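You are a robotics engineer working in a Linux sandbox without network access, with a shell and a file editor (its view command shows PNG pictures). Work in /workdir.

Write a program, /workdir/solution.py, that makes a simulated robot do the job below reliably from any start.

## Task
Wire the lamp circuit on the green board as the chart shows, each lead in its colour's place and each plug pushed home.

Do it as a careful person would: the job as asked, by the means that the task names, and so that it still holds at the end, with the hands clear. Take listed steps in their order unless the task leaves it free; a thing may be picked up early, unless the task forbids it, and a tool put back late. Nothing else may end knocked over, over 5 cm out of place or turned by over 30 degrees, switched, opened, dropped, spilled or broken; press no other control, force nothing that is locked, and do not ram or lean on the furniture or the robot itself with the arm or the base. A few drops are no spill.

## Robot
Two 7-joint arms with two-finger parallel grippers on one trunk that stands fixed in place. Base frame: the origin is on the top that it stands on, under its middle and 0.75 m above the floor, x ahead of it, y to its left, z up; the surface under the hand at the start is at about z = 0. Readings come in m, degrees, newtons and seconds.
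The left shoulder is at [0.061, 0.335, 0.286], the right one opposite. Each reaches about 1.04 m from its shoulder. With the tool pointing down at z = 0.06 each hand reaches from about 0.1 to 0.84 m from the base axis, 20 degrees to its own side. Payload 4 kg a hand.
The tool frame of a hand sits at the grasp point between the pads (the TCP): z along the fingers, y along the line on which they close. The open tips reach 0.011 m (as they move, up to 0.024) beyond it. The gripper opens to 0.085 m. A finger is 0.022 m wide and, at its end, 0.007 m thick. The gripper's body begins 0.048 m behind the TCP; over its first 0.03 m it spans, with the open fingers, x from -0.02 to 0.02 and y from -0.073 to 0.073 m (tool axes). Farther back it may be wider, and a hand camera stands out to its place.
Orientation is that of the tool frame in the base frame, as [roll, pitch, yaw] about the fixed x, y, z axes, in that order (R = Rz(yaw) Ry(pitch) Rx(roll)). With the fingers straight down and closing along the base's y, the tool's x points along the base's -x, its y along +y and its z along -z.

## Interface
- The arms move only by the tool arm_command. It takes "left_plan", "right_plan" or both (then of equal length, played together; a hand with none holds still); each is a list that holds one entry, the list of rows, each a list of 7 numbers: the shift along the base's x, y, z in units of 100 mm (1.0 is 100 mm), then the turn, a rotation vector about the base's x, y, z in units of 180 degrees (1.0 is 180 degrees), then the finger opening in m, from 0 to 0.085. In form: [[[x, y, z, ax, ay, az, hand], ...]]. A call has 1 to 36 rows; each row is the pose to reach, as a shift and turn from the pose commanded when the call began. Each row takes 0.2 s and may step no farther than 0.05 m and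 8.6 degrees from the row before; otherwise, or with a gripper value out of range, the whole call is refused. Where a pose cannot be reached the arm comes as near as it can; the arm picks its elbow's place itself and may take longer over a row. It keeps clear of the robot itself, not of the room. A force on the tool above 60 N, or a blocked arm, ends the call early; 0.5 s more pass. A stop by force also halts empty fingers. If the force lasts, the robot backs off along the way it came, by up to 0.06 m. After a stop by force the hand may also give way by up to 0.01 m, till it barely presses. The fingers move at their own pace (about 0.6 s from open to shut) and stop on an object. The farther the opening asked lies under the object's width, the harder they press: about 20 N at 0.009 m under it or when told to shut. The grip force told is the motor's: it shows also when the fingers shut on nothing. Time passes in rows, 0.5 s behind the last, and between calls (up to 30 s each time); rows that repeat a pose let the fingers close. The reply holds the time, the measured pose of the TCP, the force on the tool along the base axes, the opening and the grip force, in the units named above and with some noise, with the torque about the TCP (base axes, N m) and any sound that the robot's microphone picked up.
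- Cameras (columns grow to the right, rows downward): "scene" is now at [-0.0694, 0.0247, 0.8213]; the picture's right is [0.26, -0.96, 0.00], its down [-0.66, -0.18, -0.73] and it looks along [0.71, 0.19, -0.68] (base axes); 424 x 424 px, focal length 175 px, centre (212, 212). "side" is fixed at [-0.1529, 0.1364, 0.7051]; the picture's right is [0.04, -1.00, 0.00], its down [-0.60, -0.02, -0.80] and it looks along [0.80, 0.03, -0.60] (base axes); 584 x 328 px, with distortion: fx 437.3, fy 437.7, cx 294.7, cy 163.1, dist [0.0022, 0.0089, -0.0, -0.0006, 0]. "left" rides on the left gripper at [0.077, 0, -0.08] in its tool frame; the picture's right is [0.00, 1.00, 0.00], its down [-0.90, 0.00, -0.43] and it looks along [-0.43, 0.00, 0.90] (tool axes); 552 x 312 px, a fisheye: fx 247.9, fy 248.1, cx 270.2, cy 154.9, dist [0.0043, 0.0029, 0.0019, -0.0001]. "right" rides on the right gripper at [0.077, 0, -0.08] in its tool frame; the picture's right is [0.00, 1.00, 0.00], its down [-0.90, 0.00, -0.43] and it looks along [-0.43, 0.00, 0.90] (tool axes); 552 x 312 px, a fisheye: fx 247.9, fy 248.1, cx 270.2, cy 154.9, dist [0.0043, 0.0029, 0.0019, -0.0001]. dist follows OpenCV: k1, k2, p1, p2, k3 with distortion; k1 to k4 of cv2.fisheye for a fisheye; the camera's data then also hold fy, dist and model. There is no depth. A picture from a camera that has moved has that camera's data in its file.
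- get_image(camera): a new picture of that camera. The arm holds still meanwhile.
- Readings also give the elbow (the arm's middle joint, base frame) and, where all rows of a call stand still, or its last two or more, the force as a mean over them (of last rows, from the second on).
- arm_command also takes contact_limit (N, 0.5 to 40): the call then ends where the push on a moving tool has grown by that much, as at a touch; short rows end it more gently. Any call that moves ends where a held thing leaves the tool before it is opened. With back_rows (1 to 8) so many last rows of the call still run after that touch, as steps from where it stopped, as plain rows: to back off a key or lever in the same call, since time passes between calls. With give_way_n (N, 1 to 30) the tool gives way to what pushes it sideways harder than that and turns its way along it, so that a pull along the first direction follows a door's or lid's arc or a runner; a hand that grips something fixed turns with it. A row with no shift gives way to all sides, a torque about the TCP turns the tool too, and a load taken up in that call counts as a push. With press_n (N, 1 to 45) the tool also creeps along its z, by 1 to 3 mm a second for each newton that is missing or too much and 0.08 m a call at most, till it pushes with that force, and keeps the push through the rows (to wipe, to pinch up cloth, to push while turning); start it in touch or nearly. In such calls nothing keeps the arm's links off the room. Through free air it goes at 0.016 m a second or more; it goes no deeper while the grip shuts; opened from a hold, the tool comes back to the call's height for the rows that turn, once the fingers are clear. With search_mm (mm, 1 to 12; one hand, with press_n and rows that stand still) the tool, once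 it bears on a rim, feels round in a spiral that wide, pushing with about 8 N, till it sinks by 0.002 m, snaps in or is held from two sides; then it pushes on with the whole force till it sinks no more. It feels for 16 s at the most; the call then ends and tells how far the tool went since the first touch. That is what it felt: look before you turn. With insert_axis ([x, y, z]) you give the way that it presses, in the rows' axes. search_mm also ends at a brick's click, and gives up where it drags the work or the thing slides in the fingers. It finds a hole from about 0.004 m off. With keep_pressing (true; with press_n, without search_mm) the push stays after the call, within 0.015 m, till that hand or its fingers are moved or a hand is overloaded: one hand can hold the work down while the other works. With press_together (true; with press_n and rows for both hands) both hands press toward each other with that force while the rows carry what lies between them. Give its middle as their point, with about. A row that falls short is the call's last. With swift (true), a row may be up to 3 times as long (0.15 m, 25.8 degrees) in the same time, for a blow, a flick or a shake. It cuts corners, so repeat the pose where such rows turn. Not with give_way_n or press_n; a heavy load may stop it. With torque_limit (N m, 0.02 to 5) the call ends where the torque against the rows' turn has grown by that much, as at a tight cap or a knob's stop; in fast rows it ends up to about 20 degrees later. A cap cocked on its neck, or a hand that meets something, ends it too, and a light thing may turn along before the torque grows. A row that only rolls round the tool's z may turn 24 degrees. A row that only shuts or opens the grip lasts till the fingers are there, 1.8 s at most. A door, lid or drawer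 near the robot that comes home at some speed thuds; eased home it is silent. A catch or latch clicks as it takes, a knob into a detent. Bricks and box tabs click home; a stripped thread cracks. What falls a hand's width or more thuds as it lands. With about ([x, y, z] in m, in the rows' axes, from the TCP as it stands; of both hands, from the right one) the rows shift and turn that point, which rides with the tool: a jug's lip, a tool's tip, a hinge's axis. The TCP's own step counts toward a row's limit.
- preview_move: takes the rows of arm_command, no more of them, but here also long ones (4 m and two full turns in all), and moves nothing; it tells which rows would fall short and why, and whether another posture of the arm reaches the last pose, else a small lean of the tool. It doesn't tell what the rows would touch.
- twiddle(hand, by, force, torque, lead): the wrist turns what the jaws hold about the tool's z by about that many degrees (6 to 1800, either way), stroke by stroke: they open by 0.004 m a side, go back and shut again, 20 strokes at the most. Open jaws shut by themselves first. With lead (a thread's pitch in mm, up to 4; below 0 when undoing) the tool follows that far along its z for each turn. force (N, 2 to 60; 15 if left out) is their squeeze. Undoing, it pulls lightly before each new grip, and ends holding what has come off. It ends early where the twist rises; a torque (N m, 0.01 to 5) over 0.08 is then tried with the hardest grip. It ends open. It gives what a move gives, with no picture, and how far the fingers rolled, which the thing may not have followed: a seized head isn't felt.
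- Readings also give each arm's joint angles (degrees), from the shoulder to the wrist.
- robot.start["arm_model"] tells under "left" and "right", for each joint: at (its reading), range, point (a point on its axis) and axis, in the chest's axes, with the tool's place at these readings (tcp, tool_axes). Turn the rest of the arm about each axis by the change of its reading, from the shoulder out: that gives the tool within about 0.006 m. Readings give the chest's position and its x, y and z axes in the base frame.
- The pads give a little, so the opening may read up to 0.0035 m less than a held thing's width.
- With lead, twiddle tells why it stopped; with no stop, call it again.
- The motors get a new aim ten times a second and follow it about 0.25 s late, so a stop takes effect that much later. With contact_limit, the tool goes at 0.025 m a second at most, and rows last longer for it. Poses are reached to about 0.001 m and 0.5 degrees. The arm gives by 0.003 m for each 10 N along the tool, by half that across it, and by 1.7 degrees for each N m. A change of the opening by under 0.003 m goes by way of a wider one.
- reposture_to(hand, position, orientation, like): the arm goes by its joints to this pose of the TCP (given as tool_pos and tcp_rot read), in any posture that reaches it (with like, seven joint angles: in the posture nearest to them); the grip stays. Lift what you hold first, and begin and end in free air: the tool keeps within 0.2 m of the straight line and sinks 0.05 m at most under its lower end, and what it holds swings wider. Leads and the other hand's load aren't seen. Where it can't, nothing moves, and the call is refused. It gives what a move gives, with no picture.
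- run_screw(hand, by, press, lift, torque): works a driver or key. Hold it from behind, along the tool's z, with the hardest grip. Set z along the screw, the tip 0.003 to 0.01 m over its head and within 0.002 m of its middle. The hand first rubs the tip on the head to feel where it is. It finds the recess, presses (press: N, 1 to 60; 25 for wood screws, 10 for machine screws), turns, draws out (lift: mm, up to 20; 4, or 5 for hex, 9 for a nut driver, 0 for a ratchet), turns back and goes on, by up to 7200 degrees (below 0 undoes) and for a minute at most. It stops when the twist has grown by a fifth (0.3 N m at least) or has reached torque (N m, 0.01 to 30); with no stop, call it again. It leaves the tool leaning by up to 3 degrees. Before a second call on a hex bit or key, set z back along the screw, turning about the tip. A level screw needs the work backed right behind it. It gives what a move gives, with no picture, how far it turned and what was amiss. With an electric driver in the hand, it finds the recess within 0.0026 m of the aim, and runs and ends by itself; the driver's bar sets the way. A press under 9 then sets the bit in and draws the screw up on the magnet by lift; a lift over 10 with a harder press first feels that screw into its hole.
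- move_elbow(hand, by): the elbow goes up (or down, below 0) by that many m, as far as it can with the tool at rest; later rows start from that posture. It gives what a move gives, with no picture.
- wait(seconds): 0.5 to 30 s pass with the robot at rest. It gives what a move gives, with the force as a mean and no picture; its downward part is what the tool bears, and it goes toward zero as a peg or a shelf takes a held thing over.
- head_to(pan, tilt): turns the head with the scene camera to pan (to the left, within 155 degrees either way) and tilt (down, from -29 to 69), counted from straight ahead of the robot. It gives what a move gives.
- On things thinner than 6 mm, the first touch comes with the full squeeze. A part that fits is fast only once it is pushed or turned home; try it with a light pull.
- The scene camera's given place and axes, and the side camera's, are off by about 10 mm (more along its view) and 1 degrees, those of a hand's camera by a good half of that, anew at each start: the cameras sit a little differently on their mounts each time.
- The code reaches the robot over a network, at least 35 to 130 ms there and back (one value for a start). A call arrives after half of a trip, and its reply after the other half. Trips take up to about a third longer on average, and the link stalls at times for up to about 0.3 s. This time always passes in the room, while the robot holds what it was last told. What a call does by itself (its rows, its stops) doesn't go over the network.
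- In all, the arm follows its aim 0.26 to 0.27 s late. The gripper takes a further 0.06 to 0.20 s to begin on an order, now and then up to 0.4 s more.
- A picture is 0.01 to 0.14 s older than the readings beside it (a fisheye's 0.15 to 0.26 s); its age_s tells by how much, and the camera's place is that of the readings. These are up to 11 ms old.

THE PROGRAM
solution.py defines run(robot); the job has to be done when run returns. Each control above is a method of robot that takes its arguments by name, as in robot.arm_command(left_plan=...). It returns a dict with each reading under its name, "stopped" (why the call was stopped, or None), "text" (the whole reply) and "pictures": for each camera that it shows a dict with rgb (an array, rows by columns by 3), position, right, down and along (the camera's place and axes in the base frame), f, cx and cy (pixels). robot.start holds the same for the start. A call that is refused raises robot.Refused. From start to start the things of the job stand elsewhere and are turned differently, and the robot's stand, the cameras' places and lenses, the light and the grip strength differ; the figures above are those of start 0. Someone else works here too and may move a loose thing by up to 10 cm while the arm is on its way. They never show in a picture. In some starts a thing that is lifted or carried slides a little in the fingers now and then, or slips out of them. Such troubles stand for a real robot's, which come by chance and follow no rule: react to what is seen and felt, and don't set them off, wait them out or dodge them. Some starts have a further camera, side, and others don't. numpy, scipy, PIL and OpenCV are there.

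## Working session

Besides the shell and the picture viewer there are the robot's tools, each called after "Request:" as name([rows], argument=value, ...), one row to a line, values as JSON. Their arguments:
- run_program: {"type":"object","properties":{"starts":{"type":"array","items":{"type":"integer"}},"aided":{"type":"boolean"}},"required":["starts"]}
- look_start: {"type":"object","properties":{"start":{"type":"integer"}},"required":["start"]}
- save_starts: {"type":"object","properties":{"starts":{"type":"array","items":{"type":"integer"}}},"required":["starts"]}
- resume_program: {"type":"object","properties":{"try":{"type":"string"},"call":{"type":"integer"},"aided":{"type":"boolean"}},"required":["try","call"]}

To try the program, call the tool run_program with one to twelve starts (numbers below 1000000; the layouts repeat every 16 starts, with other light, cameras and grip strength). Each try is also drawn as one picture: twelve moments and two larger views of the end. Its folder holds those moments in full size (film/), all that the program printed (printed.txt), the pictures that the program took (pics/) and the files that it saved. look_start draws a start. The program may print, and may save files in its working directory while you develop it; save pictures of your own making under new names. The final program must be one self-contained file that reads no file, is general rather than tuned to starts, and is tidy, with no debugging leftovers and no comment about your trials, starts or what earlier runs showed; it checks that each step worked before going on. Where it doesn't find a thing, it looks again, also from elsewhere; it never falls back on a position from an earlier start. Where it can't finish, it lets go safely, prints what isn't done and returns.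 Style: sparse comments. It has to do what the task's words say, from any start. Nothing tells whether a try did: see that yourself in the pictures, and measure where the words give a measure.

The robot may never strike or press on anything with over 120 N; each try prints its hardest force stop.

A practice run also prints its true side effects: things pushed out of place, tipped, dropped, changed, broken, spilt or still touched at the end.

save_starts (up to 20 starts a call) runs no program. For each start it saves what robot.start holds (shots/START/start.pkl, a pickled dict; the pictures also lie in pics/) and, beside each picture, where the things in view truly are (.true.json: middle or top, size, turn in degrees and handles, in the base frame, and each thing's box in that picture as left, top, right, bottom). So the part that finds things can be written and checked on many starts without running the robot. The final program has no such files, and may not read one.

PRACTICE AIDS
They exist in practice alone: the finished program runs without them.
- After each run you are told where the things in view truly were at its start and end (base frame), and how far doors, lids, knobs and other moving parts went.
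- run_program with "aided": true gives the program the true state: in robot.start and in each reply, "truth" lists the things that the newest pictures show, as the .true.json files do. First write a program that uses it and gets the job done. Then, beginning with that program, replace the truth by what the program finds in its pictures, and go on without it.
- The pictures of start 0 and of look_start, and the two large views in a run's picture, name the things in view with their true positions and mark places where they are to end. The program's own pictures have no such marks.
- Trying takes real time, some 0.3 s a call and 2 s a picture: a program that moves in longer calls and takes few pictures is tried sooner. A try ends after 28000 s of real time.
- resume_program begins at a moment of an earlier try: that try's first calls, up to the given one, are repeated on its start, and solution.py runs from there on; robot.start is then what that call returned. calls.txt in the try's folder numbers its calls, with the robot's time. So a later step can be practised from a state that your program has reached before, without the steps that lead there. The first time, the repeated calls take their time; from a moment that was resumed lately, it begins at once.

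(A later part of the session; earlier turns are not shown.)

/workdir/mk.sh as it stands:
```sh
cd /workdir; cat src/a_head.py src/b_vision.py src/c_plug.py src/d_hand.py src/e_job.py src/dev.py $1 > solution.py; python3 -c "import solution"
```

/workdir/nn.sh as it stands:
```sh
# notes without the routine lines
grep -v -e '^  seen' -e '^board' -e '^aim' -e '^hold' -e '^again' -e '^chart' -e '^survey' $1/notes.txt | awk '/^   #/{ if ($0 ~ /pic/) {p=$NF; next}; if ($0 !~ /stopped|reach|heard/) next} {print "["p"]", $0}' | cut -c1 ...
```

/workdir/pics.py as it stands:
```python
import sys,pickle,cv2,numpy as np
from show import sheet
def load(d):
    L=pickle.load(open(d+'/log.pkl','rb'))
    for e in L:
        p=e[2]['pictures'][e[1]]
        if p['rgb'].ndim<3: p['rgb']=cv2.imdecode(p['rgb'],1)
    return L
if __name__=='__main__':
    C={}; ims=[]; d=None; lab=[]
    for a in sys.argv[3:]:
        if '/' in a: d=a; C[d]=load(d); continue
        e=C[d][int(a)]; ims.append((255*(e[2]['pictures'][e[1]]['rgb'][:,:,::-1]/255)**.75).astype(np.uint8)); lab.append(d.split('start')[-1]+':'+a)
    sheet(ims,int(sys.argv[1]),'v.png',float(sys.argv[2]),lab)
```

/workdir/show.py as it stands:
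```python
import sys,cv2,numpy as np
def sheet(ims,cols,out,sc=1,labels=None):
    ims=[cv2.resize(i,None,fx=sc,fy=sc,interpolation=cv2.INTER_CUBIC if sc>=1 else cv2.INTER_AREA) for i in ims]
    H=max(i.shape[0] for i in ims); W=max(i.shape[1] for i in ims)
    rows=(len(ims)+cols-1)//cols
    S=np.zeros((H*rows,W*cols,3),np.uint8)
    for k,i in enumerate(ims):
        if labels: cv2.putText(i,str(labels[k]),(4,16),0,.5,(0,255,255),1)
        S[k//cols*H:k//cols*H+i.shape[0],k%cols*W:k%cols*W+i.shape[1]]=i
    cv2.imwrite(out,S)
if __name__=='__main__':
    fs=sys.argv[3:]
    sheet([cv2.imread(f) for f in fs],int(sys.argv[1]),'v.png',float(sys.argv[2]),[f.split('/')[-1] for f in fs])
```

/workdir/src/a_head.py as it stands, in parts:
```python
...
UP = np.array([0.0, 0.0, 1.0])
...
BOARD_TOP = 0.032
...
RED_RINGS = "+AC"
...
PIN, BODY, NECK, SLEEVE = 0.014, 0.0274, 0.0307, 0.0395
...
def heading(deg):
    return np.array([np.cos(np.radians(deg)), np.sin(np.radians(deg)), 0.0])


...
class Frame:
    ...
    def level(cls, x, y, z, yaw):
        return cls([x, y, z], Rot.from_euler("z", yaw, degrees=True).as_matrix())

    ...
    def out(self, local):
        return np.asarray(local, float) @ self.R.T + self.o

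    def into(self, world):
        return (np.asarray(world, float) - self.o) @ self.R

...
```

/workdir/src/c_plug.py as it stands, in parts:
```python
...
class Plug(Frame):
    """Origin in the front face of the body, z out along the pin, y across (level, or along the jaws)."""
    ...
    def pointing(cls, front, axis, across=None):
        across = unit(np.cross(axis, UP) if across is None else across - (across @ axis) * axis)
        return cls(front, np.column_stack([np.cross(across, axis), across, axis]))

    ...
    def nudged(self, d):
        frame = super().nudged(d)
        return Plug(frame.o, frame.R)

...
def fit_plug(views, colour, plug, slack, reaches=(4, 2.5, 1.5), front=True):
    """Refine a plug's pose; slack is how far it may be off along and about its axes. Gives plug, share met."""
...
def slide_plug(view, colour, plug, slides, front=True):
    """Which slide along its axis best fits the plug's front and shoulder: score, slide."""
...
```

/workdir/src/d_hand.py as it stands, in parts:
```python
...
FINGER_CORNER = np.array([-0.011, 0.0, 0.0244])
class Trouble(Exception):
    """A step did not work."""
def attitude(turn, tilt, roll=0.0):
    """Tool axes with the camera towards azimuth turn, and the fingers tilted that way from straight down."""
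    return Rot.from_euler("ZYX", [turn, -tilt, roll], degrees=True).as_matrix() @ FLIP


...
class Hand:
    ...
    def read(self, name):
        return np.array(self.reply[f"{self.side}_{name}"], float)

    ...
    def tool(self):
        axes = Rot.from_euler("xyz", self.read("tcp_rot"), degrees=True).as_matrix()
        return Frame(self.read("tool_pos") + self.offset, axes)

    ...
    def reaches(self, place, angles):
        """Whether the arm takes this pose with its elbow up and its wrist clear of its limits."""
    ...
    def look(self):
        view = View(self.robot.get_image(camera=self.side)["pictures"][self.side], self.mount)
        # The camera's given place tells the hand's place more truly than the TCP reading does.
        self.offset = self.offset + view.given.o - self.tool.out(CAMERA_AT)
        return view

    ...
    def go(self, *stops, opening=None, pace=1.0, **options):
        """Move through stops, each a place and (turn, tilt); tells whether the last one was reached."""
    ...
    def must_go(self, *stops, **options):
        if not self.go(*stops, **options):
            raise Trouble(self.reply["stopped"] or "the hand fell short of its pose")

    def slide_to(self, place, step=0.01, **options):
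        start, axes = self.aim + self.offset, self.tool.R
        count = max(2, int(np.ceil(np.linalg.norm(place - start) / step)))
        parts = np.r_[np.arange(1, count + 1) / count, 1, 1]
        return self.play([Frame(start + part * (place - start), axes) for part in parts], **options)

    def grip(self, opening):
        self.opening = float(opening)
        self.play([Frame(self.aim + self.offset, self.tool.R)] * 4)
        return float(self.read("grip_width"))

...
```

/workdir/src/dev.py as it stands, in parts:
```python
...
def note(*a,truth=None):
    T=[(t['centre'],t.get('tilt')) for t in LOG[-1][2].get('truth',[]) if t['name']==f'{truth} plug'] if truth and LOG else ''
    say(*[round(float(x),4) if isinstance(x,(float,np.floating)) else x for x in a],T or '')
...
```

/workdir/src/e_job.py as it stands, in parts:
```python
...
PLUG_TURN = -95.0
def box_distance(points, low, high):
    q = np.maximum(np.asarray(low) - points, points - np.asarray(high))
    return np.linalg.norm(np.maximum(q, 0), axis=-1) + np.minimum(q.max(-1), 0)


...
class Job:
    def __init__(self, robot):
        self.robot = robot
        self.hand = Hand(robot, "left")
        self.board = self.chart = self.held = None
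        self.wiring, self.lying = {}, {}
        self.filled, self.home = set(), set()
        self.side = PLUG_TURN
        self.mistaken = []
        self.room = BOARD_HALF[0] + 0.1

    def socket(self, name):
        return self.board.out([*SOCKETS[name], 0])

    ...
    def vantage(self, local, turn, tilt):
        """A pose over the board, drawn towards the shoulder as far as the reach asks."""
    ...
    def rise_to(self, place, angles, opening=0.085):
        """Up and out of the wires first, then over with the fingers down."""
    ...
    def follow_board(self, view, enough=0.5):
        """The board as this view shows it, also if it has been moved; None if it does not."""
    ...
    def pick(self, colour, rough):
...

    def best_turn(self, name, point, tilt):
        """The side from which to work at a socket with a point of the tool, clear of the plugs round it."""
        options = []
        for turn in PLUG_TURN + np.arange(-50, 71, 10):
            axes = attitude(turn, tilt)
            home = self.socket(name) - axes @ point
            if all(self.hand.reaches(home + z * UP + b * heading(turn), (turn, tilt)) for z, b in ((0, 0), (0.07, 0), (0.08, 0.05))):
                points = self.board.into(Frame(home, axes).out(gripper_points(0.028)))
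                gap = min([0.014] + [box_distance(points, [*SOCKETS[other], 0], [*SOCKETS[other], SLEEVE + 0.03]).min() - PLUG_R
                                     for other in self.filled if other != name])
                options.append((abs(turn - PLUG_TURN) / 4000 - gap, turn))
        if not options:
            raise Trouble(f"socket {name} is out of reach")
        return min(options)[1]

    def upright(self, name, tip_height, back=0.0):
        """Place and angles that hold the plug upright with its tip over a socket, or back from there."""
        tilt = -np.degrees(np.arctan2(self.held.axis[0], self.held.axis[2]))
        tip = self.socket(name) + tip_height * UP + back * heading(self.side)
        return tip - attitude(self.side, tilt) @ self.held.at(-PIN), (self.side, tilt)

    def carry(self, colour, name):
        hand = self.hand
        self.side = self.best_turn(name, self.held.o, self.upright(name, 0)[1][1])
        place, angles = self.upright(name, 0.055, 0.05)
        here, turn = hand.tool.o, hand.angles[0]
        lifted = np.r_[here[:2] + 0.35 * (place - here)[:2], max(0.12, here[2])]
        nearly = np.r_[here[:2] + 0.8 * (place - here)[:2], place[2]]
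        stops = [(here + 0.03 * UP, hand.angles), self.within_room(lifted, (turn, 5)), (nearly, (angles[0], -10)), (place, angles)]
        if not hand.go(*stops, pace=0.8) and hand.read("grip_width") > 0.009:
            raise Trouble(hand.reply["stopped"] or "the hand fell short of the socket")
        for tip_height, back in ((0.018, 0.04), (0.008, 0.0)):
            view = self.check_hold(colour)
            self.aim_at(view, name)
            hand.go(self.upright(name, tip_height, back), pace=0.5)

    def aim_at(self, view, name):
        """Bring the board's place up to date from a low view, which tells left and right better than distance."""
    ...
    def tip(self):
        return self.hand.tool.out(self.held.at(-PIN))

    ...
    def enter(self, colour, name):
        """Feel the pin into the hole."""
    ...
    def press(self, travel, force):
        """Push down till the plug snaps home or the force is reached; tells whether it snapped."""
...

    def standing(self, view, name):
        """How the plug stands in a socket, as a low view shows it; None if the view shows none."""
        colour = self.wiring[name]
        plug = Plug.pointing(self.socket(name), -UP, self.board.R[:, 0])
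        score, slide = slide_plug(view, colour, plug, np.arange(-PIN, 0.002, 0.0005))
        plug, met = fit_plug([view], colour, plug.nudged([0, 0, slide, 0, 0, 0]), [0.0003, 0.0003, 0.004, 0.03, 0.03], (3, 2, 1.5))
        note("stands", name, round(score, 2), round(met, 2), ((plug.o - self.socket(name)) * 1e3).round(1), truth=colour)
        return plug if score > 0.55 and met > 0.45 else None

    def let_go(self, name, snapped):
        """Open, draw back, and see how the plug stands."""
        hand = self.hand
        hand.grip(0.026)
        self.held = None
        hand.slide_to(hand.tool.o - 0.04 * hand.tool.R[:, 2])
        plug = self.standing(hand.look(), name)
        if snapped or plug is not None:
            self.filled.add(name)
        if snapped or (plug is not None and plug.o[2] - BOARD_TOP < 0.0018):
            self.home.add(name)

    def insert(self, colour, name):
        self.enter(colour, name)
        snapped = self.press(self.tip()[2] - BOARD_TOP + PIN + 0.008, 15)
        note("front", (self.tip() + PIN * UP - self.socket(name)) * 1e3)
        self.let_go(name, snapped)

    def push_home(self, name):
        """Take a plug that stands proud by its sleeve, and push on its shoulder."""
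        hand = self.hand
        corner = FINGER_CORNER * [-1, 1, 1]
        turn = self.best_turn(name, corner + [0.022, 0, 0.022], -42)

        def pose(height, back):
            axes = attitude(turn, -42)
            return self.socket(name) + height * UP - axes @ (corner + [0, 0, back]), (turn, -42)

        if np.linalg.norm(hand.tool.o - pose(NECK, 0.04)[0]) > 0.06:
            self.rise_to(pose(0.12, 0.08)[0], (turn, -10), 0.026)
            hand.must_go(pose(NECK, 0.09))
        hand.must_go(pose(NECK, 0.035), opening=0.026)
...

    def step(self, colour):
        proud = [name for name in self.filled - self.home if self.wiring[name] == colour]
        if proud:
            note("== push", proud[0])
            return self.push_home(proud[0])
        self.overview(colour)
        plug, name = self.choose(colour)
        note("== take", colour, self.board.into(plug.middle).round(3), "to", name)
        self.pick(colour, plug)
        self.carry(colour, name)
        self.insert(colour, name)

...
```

```bash
cd /workdir; python3 - <<'E'
s=open('src/e_job.py').read()
a=s.index("    def best_turn"); b=s.index("    def upright")
s=s[:a]+'''    def best_turn(self, name, point, tilt):
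        """The side from which to bring a point of the tool to a socket, clear of the plugs round it."""
        options = []
        for turn in PLUG_TURN + np.arange(-50, 71, 5):
            home = self.socket(name) - attitude(turn, tilt) @ point
            if all(self.hand.reaches(home + z * UP + b * heading(turn), (turn, tilt)) for z, b in ((0, 0), (0.07, 0), (0.09, 0.06))):
                lane = Frame.level(*self.socket(name), turn)
                gap = min([0.05] + [box_distance(lane.into(self.socket(other)), [-0.015, 0, 0], [0.11, 0, 0])
                                    for other in self.filled - {name}])
                options.append((abs(turn - PLUG_TURN) / 3000 - gap, turn))
        if not options:
            raise Trouble(f"socket {name} is out of reach")
        return min(options)[1]

'''+s[b:]
s=s.replace("self.upright(name, 0.055, 0.05)","self.upright(name, 0.065, 0.06)").replace("((0.018, 0.04), (0.008, 0.0))","((0.022, 0.035), (0.008, 0.0))")
a=s.index("    def standing"); b=s.index("    def step(")
s=s[:a]+'''    def standing(self, view, name):
        """How far the plug in a socket seems to stand proud, and whether the view is clear enough to tell."""
        colour = self.wiring[name]
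        front = not (colour == "red" and name in RED_RINGS)
        plug = Plug.pointing(self.socket(name), -UP, self.board.R[:, 0])
        score, slide = slide_plug(view, colour, plug, np.arange(-PIN, 0.002, 0.0005), front)
        plug, met = fit_plug([view], colour, plug.nudged([0, 0, slide, 0, 0, 0]), [0.0003, 0.0003, 0.002, 0.03, 0.03], (2, 1.5), front)
        note("stands", name, round(score, 2), round(met, 2), ((plug.o - self.socket(name)) * 1e3).round(1), truth=colour)
        return plug.o[2] - BOARD_TOP, score > 0.65 and met > (0.55 if front else 0.8)

    def let_go(self):
        hand = self.hand
        hand.grip(0.026)
        self.held = None
        hand.slide_to(hand.tool.o - 0.04 * hand.tool.R[:, 2])

    def insert(self, colour, name):
        self.enter(colour, name)
        self.filled.add(name)
        if self.press(self.tip()[2] - BOARD_TOP + PIN + 0.008, 15):
            self.home.add(name)
        note("front", (self.tip() + PIN * UP - self.socket(name)) * 1e3)
        self.let_go()

    def push_home(self, name):
        """Take the plug in a socket by its sleeve, and push on its shoulder."""
        hand = self.hand
        corner, tilt = FINGER_CORNER * [-1, 1, 1], -42
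        turn = self.best_turn(name, corner + [0.018, 0, 0.02], tilt)

        def pose(height, back):
            return self.socket(name) + height * UP - attitude(turn, tilt) @ (corner + [0, 0, back]), (turn, tilt)

        if np.linalg.norm(hand.tool.o - pose(NECK, 0.04)[0]) > 0.06:
            self.rise_to(pose(0.12, 0.08)[0], (turn, -10), 0.026)
            hand.must_go(pose(NECK, 0.09))
        hand.must_go(pose(NECK, 0.035), opening=0.026)
        view = hand.look()
        self.aim_at(view, name)
        height = NECK + np.clip(self.standing(view, name)[0], 0.001, 0.009)
        self.felt.add(name)
        for _ in range(4):
            hand.go(pose(height, 0), pace=0.4)
            width = hand.grip(0.0)
            note("neck width", width)
            if width < 0.002:
                self.filled.discard(name)
                break
            if 0.0045 < width < 0.0095:
                snapped = self.press(height - NECK + 0.012, 22)
                note("corner", hand.tool.out(corner)[2] - BOARD_TOP)
                if snapped or hand.tool.out(corner)[2] - BOARD_TOP < NECK + 0.001:
                    self.home.add(name)
                break
            height += 0.004 if width > 0.007 else -0.005
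            hand.grip(0.026)
        self.let_go()
        if name not in self.home:
            raise Trouble(f"no plug could be pushed home in socket {name}")

    def inspect(self):
        """Look at the sockets from low down; a plug that is not seen to be home has to be felt."""
        doubtful = self.home - self.felt
        for x, turn in ((-0.18, -125), (0.05, -105), (-0.07, -105), (0.02, -140), (-0.16, -90), (0.13, -85)):
            if not doubtful:
                break
            self.rise_to(*self.vantage((x, -0.17, 0.13), turn, -28))
            view = self.hand.look()
            self.board = self.follow_board(view) or self.board
            sights = {name: self.standing(view, name) for name in doubtful}
            doubtful -= {name for name, (gap, clear) in sights.items() if clear and gap < 0.0025}
        self.home -= doubtful
        return not doubtful

'''+s[b:]
s=s.replace("self.filled, self.home = set(), set()","self.filled, self.home, self.felt = set(), set(), set()")
s=s.replace("        self.pick(colour, plug)\n","        self.pick(colour, plug)\n        self.felt.clear()\n")
open('src/e_job.py','w').write(s)
E
sh mk.sh
```

```text
(no output)
```

Request:
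run_program(starts=[1,2,3,4,5,8], aided=true)

```text
start 1: the program ran to its end; ended at 413 s after 229 calls; force stops 0; side effects: none; picture: runs/010_start1/film.png
truly, at the start (base frame, m): red lead middle [0.638, 0.263, 0.003]; red plug middle [0.484, 0.118, 0.006], turned -82.0 degrees; red plug middle [0.793, 0.408, 0.006], turned -86.0 degrees; yellow lead middle [0.68, 0.37, 0.003]; yellow plug middle [0.529, 0.222, 0.006], turned -105.0 degrees; yellow plug middle [0.832, 0.518, 0.006], turned -111.0 degrees; blue lead middle [0.573, 0.376, 0.003]; blue plug middle [0.423, 0.226, 0.006], turned -130.0 degrees; blue plug middle [0.723, 0.526, 0.006], turned -68.0 degrees; slide switch middle [0.45, 0.454, 0.044], slid to 0.0 (shut 0.0, open 0.014); wiring chart middle [0.267, 0.562, 0.133], turned 44.0 degrees; circuit board middle [0.478, 0.443, 0.033], turned 46.0 degrees
truly, at the end (base frame, m): red lead middle [0.419, 0.42, 0.105]; red plug middle [0.393, 0.338, 0.045], turned -94.0 degrees; red plug middle [0.497, 0.377, 0.045], turned 85.0 degrees; yellow lead middle [0.513, 0.501, 0.082]; yellow plug middle [0.539, 0.42, 0.045], turned -92.0 degrees; yellow plug middle [0.568, 0.465, 0.045], turned 84.0 degrees; blue lead middle [0.49, 0.436, 0.108]; blue plug middle [0.431, 0.302, 0.045], turned -50.0 degrees; blue plug middle [0.608, 0.506, 0.045], turned 106.0 degrees; slide switch middle [0.45, 0.454, 0.044], slid to 0.0 (shut 0.0, open 0.014); circuit board middle [0.478, 0.443, 0.033], turned 46.0 degrees
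truly, parts that move: slide switch slides from 0 (shut) to 14 (open) mm: 0 at the start, 0 to 0 on the way, 0 at the end
All six plugs are home.

start 2: the program ran to its end; ended at 498 s after 265 calls; force stops 0; side effects: none; picture: runs/010_start2/film.png
truly, at the start (base frame, m): red lead middle [0.601, 0.23, 0.003]; red plug middle [0.417, 0.124, 0.006], turned -158.0 degrees; red plug middle [0.785, 0.336, 0.006], turned 179.0 degrees; yellow lead middle [0.629, 0.259, 0.004]; yellow plug middle [0.483, 0.111, 0.006], turned 156.0 degrees; yellow plug middle [0.772, 0.412, 0.006], turned -58.0 degrees; blue lead middle [0.595, 0.325, 0.003]; blue plug middle [0.432, 0.191, 0.006], turned -136.0 degrees; blue plug middle [0.759, 0.46, 0.006], turned -74.0 degrees; slide switch middle [0.515, 0.484, 0.044], slid to 0.0 (shut 0.0, open 0.014); circuit board middle [0.542, 0.471, 0.033], turned 41.0 degrees; wiring chart middle [0.295, 0.61, 0.133], turned 42.0 degrees
truly, at the end (base frame, m): red lead middle [0.471, 0.444, 0.112]; red plug middle [0.448, 0.373, 0.045], turned -48.0 degrees; red plug middle [0.555, 0.402, 0.045], turned 82.0 degrees; yellow lead middle [0.647, 0.503, 0.132]; yellow plug middle [0.6, 0.442, 0.045], turned -95.0 degrees; yellow plug middle [0.634, 0.484, 0.045], turned -64.0 degrees; blue lead middle [0.594, 0.44, 0.085]; blue plug middle [0.482, 0.334, 0.045], turned -95.0 degrees; blue plug middle [0.677, 0.521, 0.045], turned 100.0 degrees; slide switch middle [0.515, 0.484, 0.044], slid to 0.0 (shut 0.0, open 0.014); circuit board middle [0.542, 0.471, 0.033], turned 41.0 degrees
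truly, parts that move: slide switch slides from 0 (shut) to 14 (open) mm: 0 at the start, 0 to 0 on the way, 0 at the end
Trying again: no plug could be pushed home in socket +.
Trying again: no plug could be pushed home in socket +.
Trying again: no plug could be pushed home in socket +.
Trying again: no plug could be pushed home in socket +.
All six plugs are home.

start 3: the program ran to its end; ended at 378 s after 208 calls; force stops 0; side effects: none; picture: runs/010_start3/film.png
truly, at the start (base frame, m): red lead middle [0.486, 0.184, 0.003]; red plug middle [0.304, 0.074, 0.006], turned -86.0 degrees; red plug middle [0.667, 0.293, 0.006], turned -125.0 degrees; yellow lead middle [0.605, 0.285, 0.003]; yellow plug middle [0.448, 0.143, 0.007], turned -135.0 degrees; yellow plug middle [0.761, 0.428, 0.006], turned 160.0 degrees; blue lead middle [0.538, 0.318, 0.003]; blue plug middle [0.401, 0.156, 0.006], turned -133.0 degrees; blue plug middle [0.674, 0.48, 0.006], turned -60.0 degrees; wiring chart middle [0.305, 0.608, 0.133], turned 40.0 degrees; slide switch middle [0.411, 0.401, 0.044], slid to 0.0 (shut 0.0, open 0.014); circuit board middle [0.44, 0.392, 0.033], turned 50.0 degrees
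truly, at the end (base frame, m): red lead middle [0.387, 0.362, 0.119]; red plug middle [0.363, 0.281, 0.045], turned -95.0 degrees; red plug middle [0.464, 0.327, 0.045], turned 85.0 degrees; yellow lead middle [0.494, 0.459, 0.119]; yellow plug middle [0.502, 0.373, 0.045], turned -95.0 degrees; yellow plug middle [0.528, 0.421, 0.045], turned 170.0 degrees; blue lead middle [0.457, 0.379, 0.121]; blue plug middle [0.403, 0.248, 0.045], turned -6.0 degrees; blue plug middle [0.565, 0.464, 0.045], turned 111.0 degrees; slide switch middle [0.411, 0.401, 0.044], slid to 0.0 (shut 0.0, open 0.014); circuit board middle [0.44, 0.392, 0.033], turned 50.0 degrees
truly, parts that move: slide switch slides from 0 (shut) to 14 (open) mm: 0 at the start, 0 to 0 on the way, 0 at the end
All six plugs are home.

start 4: the program ran to its end; ended at 601 s after 296 calls; force stops 0; side effects: none; picture: runs/010_start4/film.png
truly, at the start (base frame, m): red lead middle [0.573, 0.163, 0.003]; red plug middle [0.415, 0.022, 0.006], turned -83.0 degrees; red plug middle [0.731, 0.305, 0.006], turned -87.0 degrees; yellow lead middle [0.53, 0.261, 0.004]; yellow plug middle [0.35, 0.148, 0.006], turned 152.0 degrees; yellow plug middle [0.711, 0.37, 0.006], turned 126.0 degrees; blue lead middle [0.531, 0.258, 0.003]; blue plug middle [0.386, 0.104, 0.006], turned -150.0 degrees; blue plug middle [0.677, 0.412, 0.006], turned -66.0 degrees; wiring chart middle [0.329, 0.585, 0.133], turned 41.0 degrees; slide switch middle [0.459, 0.406, 0.044], slid to 0.0 (shut 0.0, open 0.014); circuit board middle [0.488, 0.396, 0.033], turned 48.0 degrees
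truly, at the end (base frame, m): red lead middle [0.526, 0.365, 0.137]; red plug middle [0.489, 0.281, 0.045], turned -94.0 degrees; red plug middle [0.576, 0.35, 0.045], turned 85.0 degrees; yellow lead middle [0.56, 0.305, 0.035]; yellow plug middle [0.426, 0.258, 0.007], turned 63.0 degrees; yellow plug middle [0.616, 0.455, 0.045], turned 107.0 degrees; blue lead middle [0.606, 0.38, 0.061]; blue plug middle [0.536, 0.258, 0.045], turned -95.0 degrees; blue plug middle [0.641, 0.508, 0.045], turned 116.0 degrees; slide switch middle [0.507, 0.409, 0.044], slid to 0.0 (shut 0.0, open 0.014); circuit board middle [0.537, 0.408, 0.033], turned 64.0 degrees
truly, parts that move: slide switch slides from 0 (shut) to 14 (open) mm: 0 at the start, 0 to 0 on the way, 0 at the end
Trying again: the hand fell short of the socket.
Trying again: two views of the yellow plug do not agree.
Trying again: the yellow plug cannot be gripped where it lies.
Trying again: no plug could be pushed home in socket D.
Trying again: two views of the yellow plug do not agree.
Trying again: the yellow plug cannot be gripped where it lies.
Trying again: the yellow plug cannot be gripped where it lies.
Trying again: the yellow plug cannot be gripped where it lies.
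Trying again: two views of the yellow plug do not agree.
Not done: no plug is home in B.

start 5: the program ran to its end; ended at 422 s after 228 calls; force stops 0; side effects: none; picture: runs/010_start5/film.png
truly, at the start (base frame, m): red lead middle [0.634, 0.231, 0.003]; red plug middle [0.475, 0.092, 0.006], turned -80.0 degrees; red plug middle [0.791, 0.372, 0.006], turned -79.0 degrees; yellow lead middle [0.563, 0.174, 0.004]; yellow plug middle [0.394, 0.047, 0.006], turned 158.0 degrees; yellow plug middle [0.741, 0.288, 0.006], turned -151.0 degrees; blue lead middle [0.533, 0.278, 0.003]; blue plug middle [0.376, 0.135, 0.006], turned -133.0 degrees; blue plug middle [0.69, 0.42, 0.006], turned -71.0 degrees; wiring chart middle [0.314, 0.586, 0.133], turned 50.0 degrees; slide switch middle [0.406, 0.39, 0.044], slid to 0.0 (shut 0.0, open 0.014); circuit board middle [0.435, 0.381, 0.033], turned 48.0 degrees
truly, at the end (base frame, m): red lead middle [0.388, 0.362, 0.091]; red plug middle [0.354, 0.272, 0.045], turned -139.0 degrees; red plug middle [0.456, 0.315, 0.045], turned 86.0 degrees; yellow lead middle [0.512, 0.45, 0.106]; yellow plug middle [0.496, 0.359, 0.045], turned -94.0 degrees; yellow plug middle [0.524, 0.405, 0.045], turned 125.0 degrees; blue lead middle [0.482, 0.36, 0.086]; blue plug middle [0.393, 0.237, 0.045], turned -95.0 degrees; blue plug middle [0.562, 0.448, 0.045], turned 111.0 degrees; slide switch middle [0.406, 0.39, 0.044], slid to 0.0 (shut 0.0, open 0.014); circuit board middle [0.435, 0.381, 0.033], turned 48.0 degrees
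truly, parts that move: slide switch slides from 0 (shut) to 14 (open) mm: 0 at the start, 0 to 0 on the way, 0 at the end
Trying again: no plug could be pushed home in socket +.
Trying again: no plug could be pushed home in socket +.
Trying again: no plug could be pushed home in socket +.
All six plugs are home.

start 8: the program ran to its end; ended at 425 s after 213 calls; force stops 0; side effects: none; picture: runs/010_start8/film.png
truly, at the start (base frame, m): red lead middle [0.728, 0.287, 0.003]; red plug middle [0.581, 0.134, 0.006], turned -79.0 degrees; red plug middle [0.875, 0.44, 0.006], turned -83.0 degrees; yellow lead middle [0.58, 0.321, 0.004]; yellow plug middle [0.388, 0.231, 0.006], turned -117.0 degrees; yellow plug middle [0.765, 0.421, 0.006], turned 130.0 degrees; blue lead middle [0.648, 0.413, 0.003]; blue plug middle [0.537, 0.236, 0.006], turned -70.0 degrees; blue plug middle [0.758, 0.591, 0.006], turned -62.0 degrees; wiring chart middle [0.293, 0.557, 0.133], turned 43.0 degrees; circuit board middle [0.534, 0.465, 0.033], turned 51.0 degrees
truly, at the end (base frame, m): red lead middle [0.492, 0.434, 0.098]; red plug middle [0.475, 0.346, 0.045], turned -94.0 degrees; red plug middle [0.572, 0.399, 0.045], turned 88.0 degrees; yellow lead middle [0.546, 0.467, 0.057]; yellow plug middle [0.607, 0.448, 0.045], turned -4.0 degrees; yellow plug middle [0.63, 0.497, 0.045], turned 91.0 degrees; blue lead middle [0.557, 0.458, 0.107]; blue plug middle [0.518, 0.315, 0.045], turned -50.0 degrees; blue plug middle [0.663, 0.544, 0.045], turned 111.0 degrees; slide switch middle [0.514, 0.469, 0.044], slid to 0.0 (shut 0.0, open 0.014); circuit board middle [0.544, 0.463, 0.033], turned 55.0 degrees
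truly, parts that move: slide switch slides from 0 (shut) to 14 (open) mm: 0 at the start, 0 to 0 on the way, 0 at the end
Trying again: the yellow plug slipped out.
Trying again: the yellow plug slipped out.
All six plugs are home.
```

```bash
cd /workdir; sed -n '/== take/,$p' runs/010_start4/notes.txt | cut -c1-230 | awk '/== take/{n++} n>=2 && n<=4' | head -130
```

```text
== take yellow [-0.281 -0.066 -0.026] to B 
   #50 110.8 arm_ l  [0.465, 0.1004, 0.0974] [-140   28    0] F [-0.06, -0.07, -0.4] w 0.0394 0.1 q [-15  62 -61  85  27  68  96]  
   #51 pic left 16
  seen yellow 1.0 [-0.279 -0.066 -0.026] 167 
   #52 113.3 arm_ l  [0.37, 0.2247, 0.0797] [-145   28    0] F [-0.12, 0.3, 0.29] w 0.0394 0.1 q [-35  58 -63 108  30  61 105]  
   #53 pic left 17
measured 1.0 1.0 [0.3513 0.148  0.007 ] -0.244 [([0.35, 0.148, 0.006], 90), ([0.577, 0.42, 0.045], 1)]
grasp (0.5, array([0.3653, 0.1576, 0.0258]), (-145.35559890794633, 45.0), 0.03) False 
   #54 115.8 arm_ l  [0.3648, 0.1593, 0.0756] [-145   45    0] F [-0.01, -0.08, -0.04] w 0.0295 0.1 q [-29  70 -63  97  22  69 108]  
   #55 117.6 arm_ l  [0.3645, 0.1572, 0.044] [-145   45    0] F [0.01, 0.45, -0.27] w 0.0295 0.1 q [-28  73 -61  97  24  66 109]  
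   #56 pic left 18
again [-0.1901  0.161   0.0019] 1.0 
   #57 119.8 arm_ l  [0.3648, 0.1582, 0.0254] [-145   45    0] F [-0.06, 0.13, 0.06] w 0.0295 0.1 q [-27  75 -60  97  25  65 109]  
   #58 121.7 arm_ l  [0.3648, 0.1582, 0.0255] [-145   45    0] F [0.15, 0.1, -0.01] w 0.0128 33.4 q [-27  75 -60  97  25  65 109]  
   #59 123.4 arm_ l  [0.3678, 0.1595, 0.055] [-145   45    0] F [4.21, 3.56, -2.49] w 0.0128 33.5 q [-28  72 -62  97  24  67 108]  
   #60 pic left 19
hold 0.79 0.67 [0.   0.   0.15] [0.3529 0.1488 0.0357] 0.406 [([0.353, 0.149, 0.036], 90), ([0.577, 0.42, 0.045], 1)]
   #61 129.0 arm_ l  [0.5278, 0.2772, 0.1403] [-96 -29   0] F [-1.5, -7.0, -8.0] w 0.0128 34.1 q [  6  42 -30  92  48  73  40]  
   #62 130.8 arm_ l  [0.5427, 0.2893, 0.1398] [-95 -44   0] F [-0.53, -7.45, -7.28] w 0.0128 34.5 q [ 15  49 -24  87  55  83  34]  
!! Trying again: the hand fell short of the socket.
   #63 132.2 arm_ l  [0.5435, 0.2862, 0.1397] [-95 -45   0] F [0.36, -3.91, -4.07] w 0.0128 34.0 q [ 16  49 -24  87  55  84  34]  
   #64 135.5 arm_ l  [0.4529, 0.2214, 0.1335] [-121   -1    0] F [0.2, 1.7, 0.6] w 0.0002 27.2 q [-19  37 -52 108  36  54  71] stopped in row 14 (left hand): the held thing left the tool; the commanded pose is now the 
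   #65 140.9 arm_ l {'contact_limit': 8} [0.3975, 0.1823, 0.0679] [-121   -1    0] F [0.8, 0.8, 0.3] w 0.0002 27.8 q [ -7  39 -44 119  44  40  54]  
   #66 144.8 arm_ l {'contact_limit': 8} [0.364, 0.1594, 0.0285] [-121   -1    0] F [0.02, -0.15, -0.01] w 0.0002 27.0 q [  4  41 -37 124  51  32  42]  
   #67 146.4 arm_ l  [0.364, 0.1593, 0.0285] [-121   -1    0] F [-0.05, -0.07, 0.12] w 0.0258 0.1 q [  4  41 -37 124  51  32  42]  
   #68 148.4 arm_ l  [0.3645, 0.1593, 0.068] [-121   -1    0] F [-0.15, 0.43, 0.36] w 0.0258 0.1 q [ -1  37 -44 122  44  38  48]  
   #69 150.4 arm_ l  [0.3646, 0.1579, 0.1786] [-121   -1    0] F [0.2, 0.07, 0.26] w 0.0258 0.2 q [-13  26 -59 114  28  56  62]  
   #70 154.4 arm_ l  [0.6135, 0.2841, 0.3132] [-42   3   0] F [0.03, -0.05, 0.01] w 0.0853 0.2 q [-13  37 -35  59  19  87  26]  
   #71 157.0 repo l  [0.6138, 0.2841, 0.3132] [-42   3   0] F [0.4, -0.3, 0.3] w 0.0853 0.1 q [ 6 33  5 60 -5 85 41]  
   #72 pic left 20
board [0.5389 0.4085 0.032 ] 64.4727 0.963 
  seen red 0.98 [-0.008 -0.219 -0.026] -24 
  seen red 0.86 [-0.406 -0.055 -0.026] 161 
  seen yellow 0.9 [-0.183  0.043 -0.026] 96 
  seen yellow 0.66 [-0.091 -0.087 -0.026] 1 
  seen blue 0.96 [ 0.075 -0.125 -0.026] -19 
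  seen blue 0.91 [-0.325 -0.006 -0.026] 146 
== take yellow [-0.183  0.043 -0.026] to B 
   #73 165.7 arm_ l  [0.4002, 0.1668, 0.1199] [-150    5    0] F [0.02, -0.01, -0.32] w 0.0395 0.1 q [  7  28 -21 112   8  45 119]  
   #74 pic left 21
  seen yellow 0.71 [-0.178 -0.022 -0.026] 96 
  seen yellow 0.71 [-0.178 -0.072 -0.026] -89 
  seen yellow 0.63 [-0.181  0.039 -0.026] -74 
   #75 171.6 arm_ l  [0.3996, 0.3078, 0.1708] [-10  11   0] F [-0.5, -0.1, -1.0] w 0.0395 0.1 q [ 10   8   9 128  -5  32  13]  
   #76 172.8 arm_ l  [0.3989, 0.3082, 0.1606] [-10  14   0] F [0.08, 0.01, -0.26] w 0.0395 0.1 q [  9   9   9 131  -7  27  15]  
   #77 pic left 22
measured 0.65 0.37 [0.4276 0.2636 0.0035] 20.9861 [([0.424, 0.26, 0.008], 86), ([0.616, 0.455, 0.045], 3)]
!! Trying again: two views of the yellow plug do not agree.
   #78 174.8 arm_ l  [0.3975, 0.3082, 0.179] [-10  14   0] F [0.09, 0.18, 0.21] w 0.0395 0.1 q [ 10   6   9 130  -6  31  14]  
   #79 178.1 arm_ l  [0.6941, 0.3349, 0.311] [-25   3   0] F [-0.23, 0.04, 0.58] w 0.0854 0.0 q [ 2 47 10 34 -9 96 29]  
   #80 pic left 23
board [0.5388 0.4082 0.032 ] 64.465 0.929 
  seen red 0.99 [-0.01  -0.218 -0.026] -24 
  seen red 0.81 [-0.408 -0.053 -0.026] 161 
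  seen yellow 0.71 [-0.096 -0.083 -0.026] 6 
  seen yellow 0.66 [-0.143 -0.092 -0.026] -164 
  seen blue 0.98 [ 0.074 -0.125 -0.026] -19 
  seen blue 0.87 [-0.326 -0.006 -0.026] 146 
== take yellow [-0.096 -0.083 -0.026] to B 
   #81 186.0 arm_ l  [0.6545, 0.1909, 0.0988] [70 28  0] F [-0.14, 0.04, 0.12] w 0.0404 0.0 q [ 45  59  41  68  -7  62 -87]  
   #82 pic left 24
  seen yellow 0.94 [-0.184  0.046 -0.026] 91 
   #83 190.3 arm_ l  [0.4004, 0.1913, 0.1021] [100   5   0] F [0.14, -0.11, -0.27] w 0.0404 0.0 q [ 56  32  43 117 -24  44 -99]  
   #84 pic left 25
measured 0.97 0.96 [0.426  0.2595 0.0067] 1.2764 [([0.424, 0.26, 0.008], 86), ([0.616, 0.455, 0.045], 3)]
!! Trying again: the yellow plug cannot be gripped where it lies.
   #85 192.7 arm_ l  [0.4003, 0.1889, 0.1409] [100   5   0] F [-0.62, -0.22, 0.16] w 0.0404 0.1 q [  59   28   46  114  -19   50 -103]  
   #86 194.3 arm_ l  [0.4001, 0.1885, 0.1789] [100   5   0] F [-0.14, 0.27, 0.09] w 0.0404 0.2 q [  62   24   48  111  -15   56 -106]  
   #87 199.8 arm_ l  [0.6904, 0.3344, 0.3122] [-25   3   0] F [-0.11, -0.26, -0.05] w 0.0852 0.0 q [  3  46  14  36 -12  96  30]  
   #88 pic left 26
board [0.5389 0.4082 0.032 ] 64.4258 0.9352 
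  seen red 0.99 [-0.01  -0.218 -0.026] -24 
  seen red 0.83 [-0.409 -0.054 -0.026] 161 
  seen yellow 0.73 [-0.098 -0.084 -0.026] 6 
  seen yellow 0.64 [-0.137 -0.092 -0.026] -164 
  seen blue 0.98 [ 0.074 -0.124 -0.026] -19 
  seen blue 0.87 [-0.326 -0.005 -0.026] 141 
```

```bash
cd /workdir; sh nn.sh runs/010_start8 230; grep '^board' runs/010_start8/notes.txt | cut -c1-40 | uniq | head -30 | paste - - -
```

```text
[6] == take yellow [ 0.111 -0.207 -0.026] to C 
[8] measured 1.0 1.0 [0.7653 0.4201 0.0069] 0.2833 [([0.388, 0.231, 0.006], 90), ([0.765, 0.421, 0.006], 90)]
[8] grasp (0.0, array([0.7504, 0.4082, 0.0249]), (38.72530319172614, 50.0), 0.03) False 
[13] poke (0, 0) [ 0.23  0.82 -3.24] [0.01 0.16 1.73] [([0.388, 0.231, 0.006], 90), ([0.621, 0.492, 0.066], 1)]
[13]    #36 85.4 arm_ l {'contact_limit': 15} [0.6205, 0.4764, 0.0648] [-95 -41   0] F [-3.73, -1.32, 13.53] w 0.0129 26.1 q [ -3  55 -15  84  63  64  47]  {'heard': 'snap'}
[13] pressed [-3.73 -1.32 13.53] snap 
[13] front [0.4279 0.7157 0.5556] 
[14] == take yellow [-0.28  -0.028 -0.026] to B 
[16] measured 1.0 1.0 [0.3887 0.231  0.0068] -0.2009 [([0.388, 0.231, 0.006], 90), ([0.622, 0.494, 0.045], 1)]
[16] grasp (0.5, array([0.4038, 0.2387, 0.0258]), (-153.01873139653927, 45.0), 0.03) False 
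[18]    #55 121.2 arm_ l  [0.4899, 0.2983, 0.1252] [-140    1    0] F [-0.7, 0.4, -0.6] w 0.0 21.1 q [-29  41 -51 103  36  56 102] stopped in row 14 (left hand): the held thing left the tool; the commanded pose is now the 
[18] !! Trying again: the yellow plug slipped out.
[19] == take yellow [-0.272 -0.119 -0.026] to B 
[21] measured 1.0 1.0 [0.4541 0.1831 0.0083] 5.8666 [([0.453, 0.183, 0.008], 85), ([0.619, 0.493, 0.045], 1)]
[21] grasp (0.0, array([0.4694, 0.1908, 0.0281]), (-153.34557498913, 44.133436071909834), 0.03) False 
[23]    #72 155.2 arm_ l  [0.5234, 0.2735, 0.129] [-139    2    0] F [-0.6, -0.1, -0.4] w 0.0001 20.6 q [-24  44 -50  95  36  60 102] stopped in row 14 (left hand): the held thing left the tool; the commanded pose is now the 
[23] !! Trying again: the yellow plug slipped out.
[24] == take yellow [-0.243 -0.16  -0.026] to B 
[26] measured 1.0 0.96 [0.5372 0.1751 0.0089] 10.5407 [([0.536, 0.175, 0.009], 80), ([0.629, 0.497, 0.045], 2)]
[26] grasp (0.0, array([0.5482, 0.1859, 0.0306]), (-135.4678262397042, 39.45934327173646), 0.03) False 
[31]    #96 200.3 arm_ l {'contact_limit': 3.5} [0.6058, 0.4299, 0.0754] [-95 -40   0] F [1.78, 1.4, 2.33] w 0.0128 26.4 q [  3  53 -14  86  59  65  45] stopped in row 9 (left hand): the force on the tool changed by as much as was
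[31] poke (0, 0) [ 0.53  0.84 -3.3 ] [1.78 1.4  2.33] [([0.607, 0.448, 0.066], 2), ([0.629, 0.497, 0.045], 1)]
[31]    #97 204.6 arm_ l {'contact_limit': 15} [0.6062, 0.4298, 0.0649] [-95 -41   0] F [-3.57, -1.12, 14.56] w 0.0128 25.7 q [  4  54 -13  86  59  64  44]  {'heard': 'snap'}
[31] pressed [-3.57 -1.12 14.56] snap 
[31] front [0.8856 1.071  0.3645] 
[32] == take red [ 0.176 -0.283 -0.026] to A 
[34] measured 1.0 1.0 [0.8749 0.4393 0.0077] -0.6963 [([0.581, 0.134, 0.006], 90), ([0.875, 0.44, 0.006], 90)]
[34] grasp (0.0, array([0.8617, 0.4255, 0.0249]), (46.24949595330918, 50.0), 0.03) False 
[39]    #123 254.7 arm_ l {'contact_limit': 3.5} [0.5706, 0.3811, 0.0747] [-95 -40   0] F [1.4, 1.27, 2.27] w 0.0127 25.3 q [  3  53 -24  91  63  71  35] stopped in row 9 (left hand): the force on the tool changed by as much as wa
[39] poke (0, 0) [ 0.3   0.99 -3.58] [1.4  1.27 2.27] [([0.561, 0.111, 0.007], 90), ([0.572, 0.399, 0.067], 1)]
[39]    #124 258.8 arm_ l {'contact_limit': 15} [0.571, 0.381, 0.0645] [-94 -41   0] F [0.4, 0.4, 0.7] w 0.0127 25.6 q [  3  54 -23  91  63  71  34] stopped in row 17 (left hand): the force on the tool changed by as much as was as
[39] pressed [0.4 0.4 0.7] snap 
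[39] front [0.7122 1.2173 0.3521] 
[40] == take red [-0.276 -0.222 -0.026] to + 
[42] measured 1.0 0.91 [0.5661 0.112  0.0071] -0.0602 [([0.565, 0.112, 0.006], 90), ([0.572, 0.399, 0.045], 0)]
[42] grasp (0.0, array([0.5628, 0.1308, 0.0249]), (-80.06447516555193, 50.0), 0.03) False 
[47] poke (0, 0) [-0.18  0.41 -3.18] [-0.44  0.29  2.64] [([0.477, 0.346, 0.067], 1), ([0.572, 0.399, 0.045], 0)]
[47]    #149 305.3 arm_ l {'contact_limit': 15} [0.4742, 0.3266, 0.0639] [-95 -41   0] F [-0.1, 0.8, 1.6] w 0.0127 25.9 q [ 13  48 -21 106  58  67  21] stopped in row 17 (left hand): the force on the tool changed by as much as was
[47] pressed [-0.1  0.8  1.6] snap 
[47] front [-0.0285  0.2592  0.5471] 
[48] == take blue [ 0.232 -0.101 -0.026] to D 
[50] measured 1.0 0.92 [0.7589 0.5896 0.0075] 0.7876 [([0.537, 0.235, 0.006], 90), ([0.758, 0.591, 0.006], 90)]
[50] grasp (0.5, array([0.7491, 0.5757, 0.0258]), (55.01027276350189, 45.0), 0.03) False 
[55] poke (0, 0) [ 0.15  0.43 -3.46] [0.03 0.1  2.69] [([0.544, 0.235, 0.006], 90), ([0.662, 0.544, 0.067], 1)]
[55]    #175 357.2 arm_ l {'contact_limit': 15} [0.6691, 0.5261, 0.063] [-70 -45   0] F [-2.73, -2.39, 14.02] w 0.013 25.5 q [-1 72 -6 43 48 88 56]  {'heard': 'snap'}
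[55] pressed [-2.73 -2.39 14.02] snap 
[55] front [0.5665 0.4191 0.4726] 
[56] == take blue [-0.188 -0.133 -0.026] to - 
[58] measured 1.0 0.86 [0.545  0.235  0.0067] 0.2854 [([0.544, 0.235, 0.006], 90), ([0.663, 0.544, 0.045], 0)]
[58] grasp (0.5, array([0.5519, 0.2505, 0.0258]), (-113.92823358644256, 45.0), 0.03) False 
[63]    #201 402.1 arm_ l {'contact_limit': 3.5} [0.516, 0.2958, 0.0739] [-94 -45   1] F [1.43, 1.43, 1.82] w 0.0127 26.1 q [ 22  52 -12  94  53  72  28] stopped in row 9 (left hand): the force on the tool changed by as much as wa
[63] poke (0, 0) [ 0.42  1.03 -2.66] [1.43 1.43 1.82] [([0.518, 0.315, 0.066], 0), ([0.663, 0.544, 0.045], 0)]
[63]    #202 406.2 arm_ l {'contact_limit': 15} [0.5161, 0.2954, 0.0636] [-94 -46   1] F [0.4, 0.5, 0.6] w 0.0127 25.6 q [ 23  53 -12  94  53  71  27] stopped in row 17 (left hand): the force on the tool changed by as much as was 
[63] pressed [0.4 0.5 0.6] snap 
[63] front [0.5595 1.0187 1.2244] 
[64] stands + 0.49 0.92 [-0.1 -0.1  3.9] [([0.475, 0.346, 0.045], 0), ([0.572, 0.399, 0.045], 0)]
[64] stands D 0.0 0.0 [ 0.  0. 14.] [([0.518, 0.315, 0.045], 0), ([0.663, 0.544, 0.045], 0)]
[64] stands A 0.7 0.97 [-0.  -0.   1.2] [([0.475, 0.346, 0.045], 0), ([0.572, 0.399, 0.045], 0)]
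[64] stands C 0.0 0.0 [ 0.  0. 14.] [([0.607, 0.448, 0.045], 0), ([0.63, 0.497, 0.045], 0)]
[64] stands B 0.87 1.0 [0.  0.  0.6] [([0.607, 0.448, 0.045], 0), ([0.63, 0.497, 0.045], 0)]
[64] stands - 0.82 0.93 [-0.2  0.   0.3] [([0.518, 0.315, 0.045], 0), ([0.663, 0.544, 0.045], 0)]
[65] stands + 0.66 0.97 [-0.   0.   1.4] [([0.475, 0.346, 0.045], 0), ([0.572, 0.399, 0.045], 0)]
[65] stands D 0.83 0.74 [-0.1  0.   0.4] [([0.518, 0.315, 0.045], 0), ([0.663, 0.544, 0.045], 0)]
[65] stands C 0.79 0.96 [-0.1 -0.   0.7] [([0.607, 0.448, 0.045], 0), ([0.63, 0.497, 0.045], 0)]
[66] !! All six plugs are home.
board [0.5353 0.4646 0.032 ] 51.4911 0.9	board [0.535 0.465 0.032] 51.5143 0.9302	board [0.5348 0.4652 0.032 ] 51.5144 0.9
board [0.5349 0.4653 0.032 ] 51.5124 0.8	board [0.5352 0.4643 0.032 ] 51.5733 0.9	board [0.5313 0.4654 0.032 ] 50.1918 0.9
board [0.544  0.4628 0.032 ] 54.4946 0.9	board [0.5444 0.4632 0.032 ] 54.7042 0.9	board [0.5443 0.4632 0.032 ] 54.6769 0.7
board [0.5443 0.463  0.032 ] 54.6894 0.8	board [0.5447 0.4626 0.032 ] 54.6289 0.9	board [0.5447 0.4628 0.032 ] 54.6679 0.8
board [0.5446 0.463  0.032 ] 54.6201 0.7	board [0.5436 0.4631 0.032 ] 55.1459 0.7	board [0.5446 0.4629 0.032 ] 54.754 0.90
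board [0.5445 0.4636 0.032 ] 54.6793 0.7	board [0.5448 0.4634 0.032 ] 54.6238 0.6	board [0.5447 0.4634 0.032 ] 54.611 0.62
board [0.5445 0.4628 0.032 ] 54.6803 0.8	board [0.5435 0.4634 0.032 ] 54.6584 0.7	board [0.544  0.4629 0.032 ] 54.7098 0.7
board [0.544 0.463 0.032] 54.7256 0.8525	board [0.5444 0.4625 0.032 ] 54.6325 0.8	board [0.5447 0.4632 0.032 ] 54.6545 0.7
board [0.5448 0.4638 0.032 ] 54.6216 0.6	board [0.5444 0.4637 0.032 ] 54.6463 0.5	board [0.5425 0.4627 0.032 ] 55.1967 0.7
board [0.544  0.4626 0.032 ] 54.9252 0.8		
```

```bash
cd /workdir; grep -n -A1 'pic' runs/010_start4/notes.txt | grep -B1 '^[0-9]*-board' | grep pic | head -12 | paste -s; python3 pics.py 2 1.6 runs/010_start4 7 15 19 20 runs/010_start8 6 14 19 24
```

```text
15:   #13 pic left 5	82:   #49 pic left 15	120:   #72 pic left 20	141:   #80 pic left 23	160:   #88 pic left 26	212:   #115 pic left 34	262:   #141 pic left 42	312:   #168 pic left 50	361:   #193 pic left 58	374:   #201 pic left 59	441:   #237 pic left 69	459:   #245 pic left 72
```

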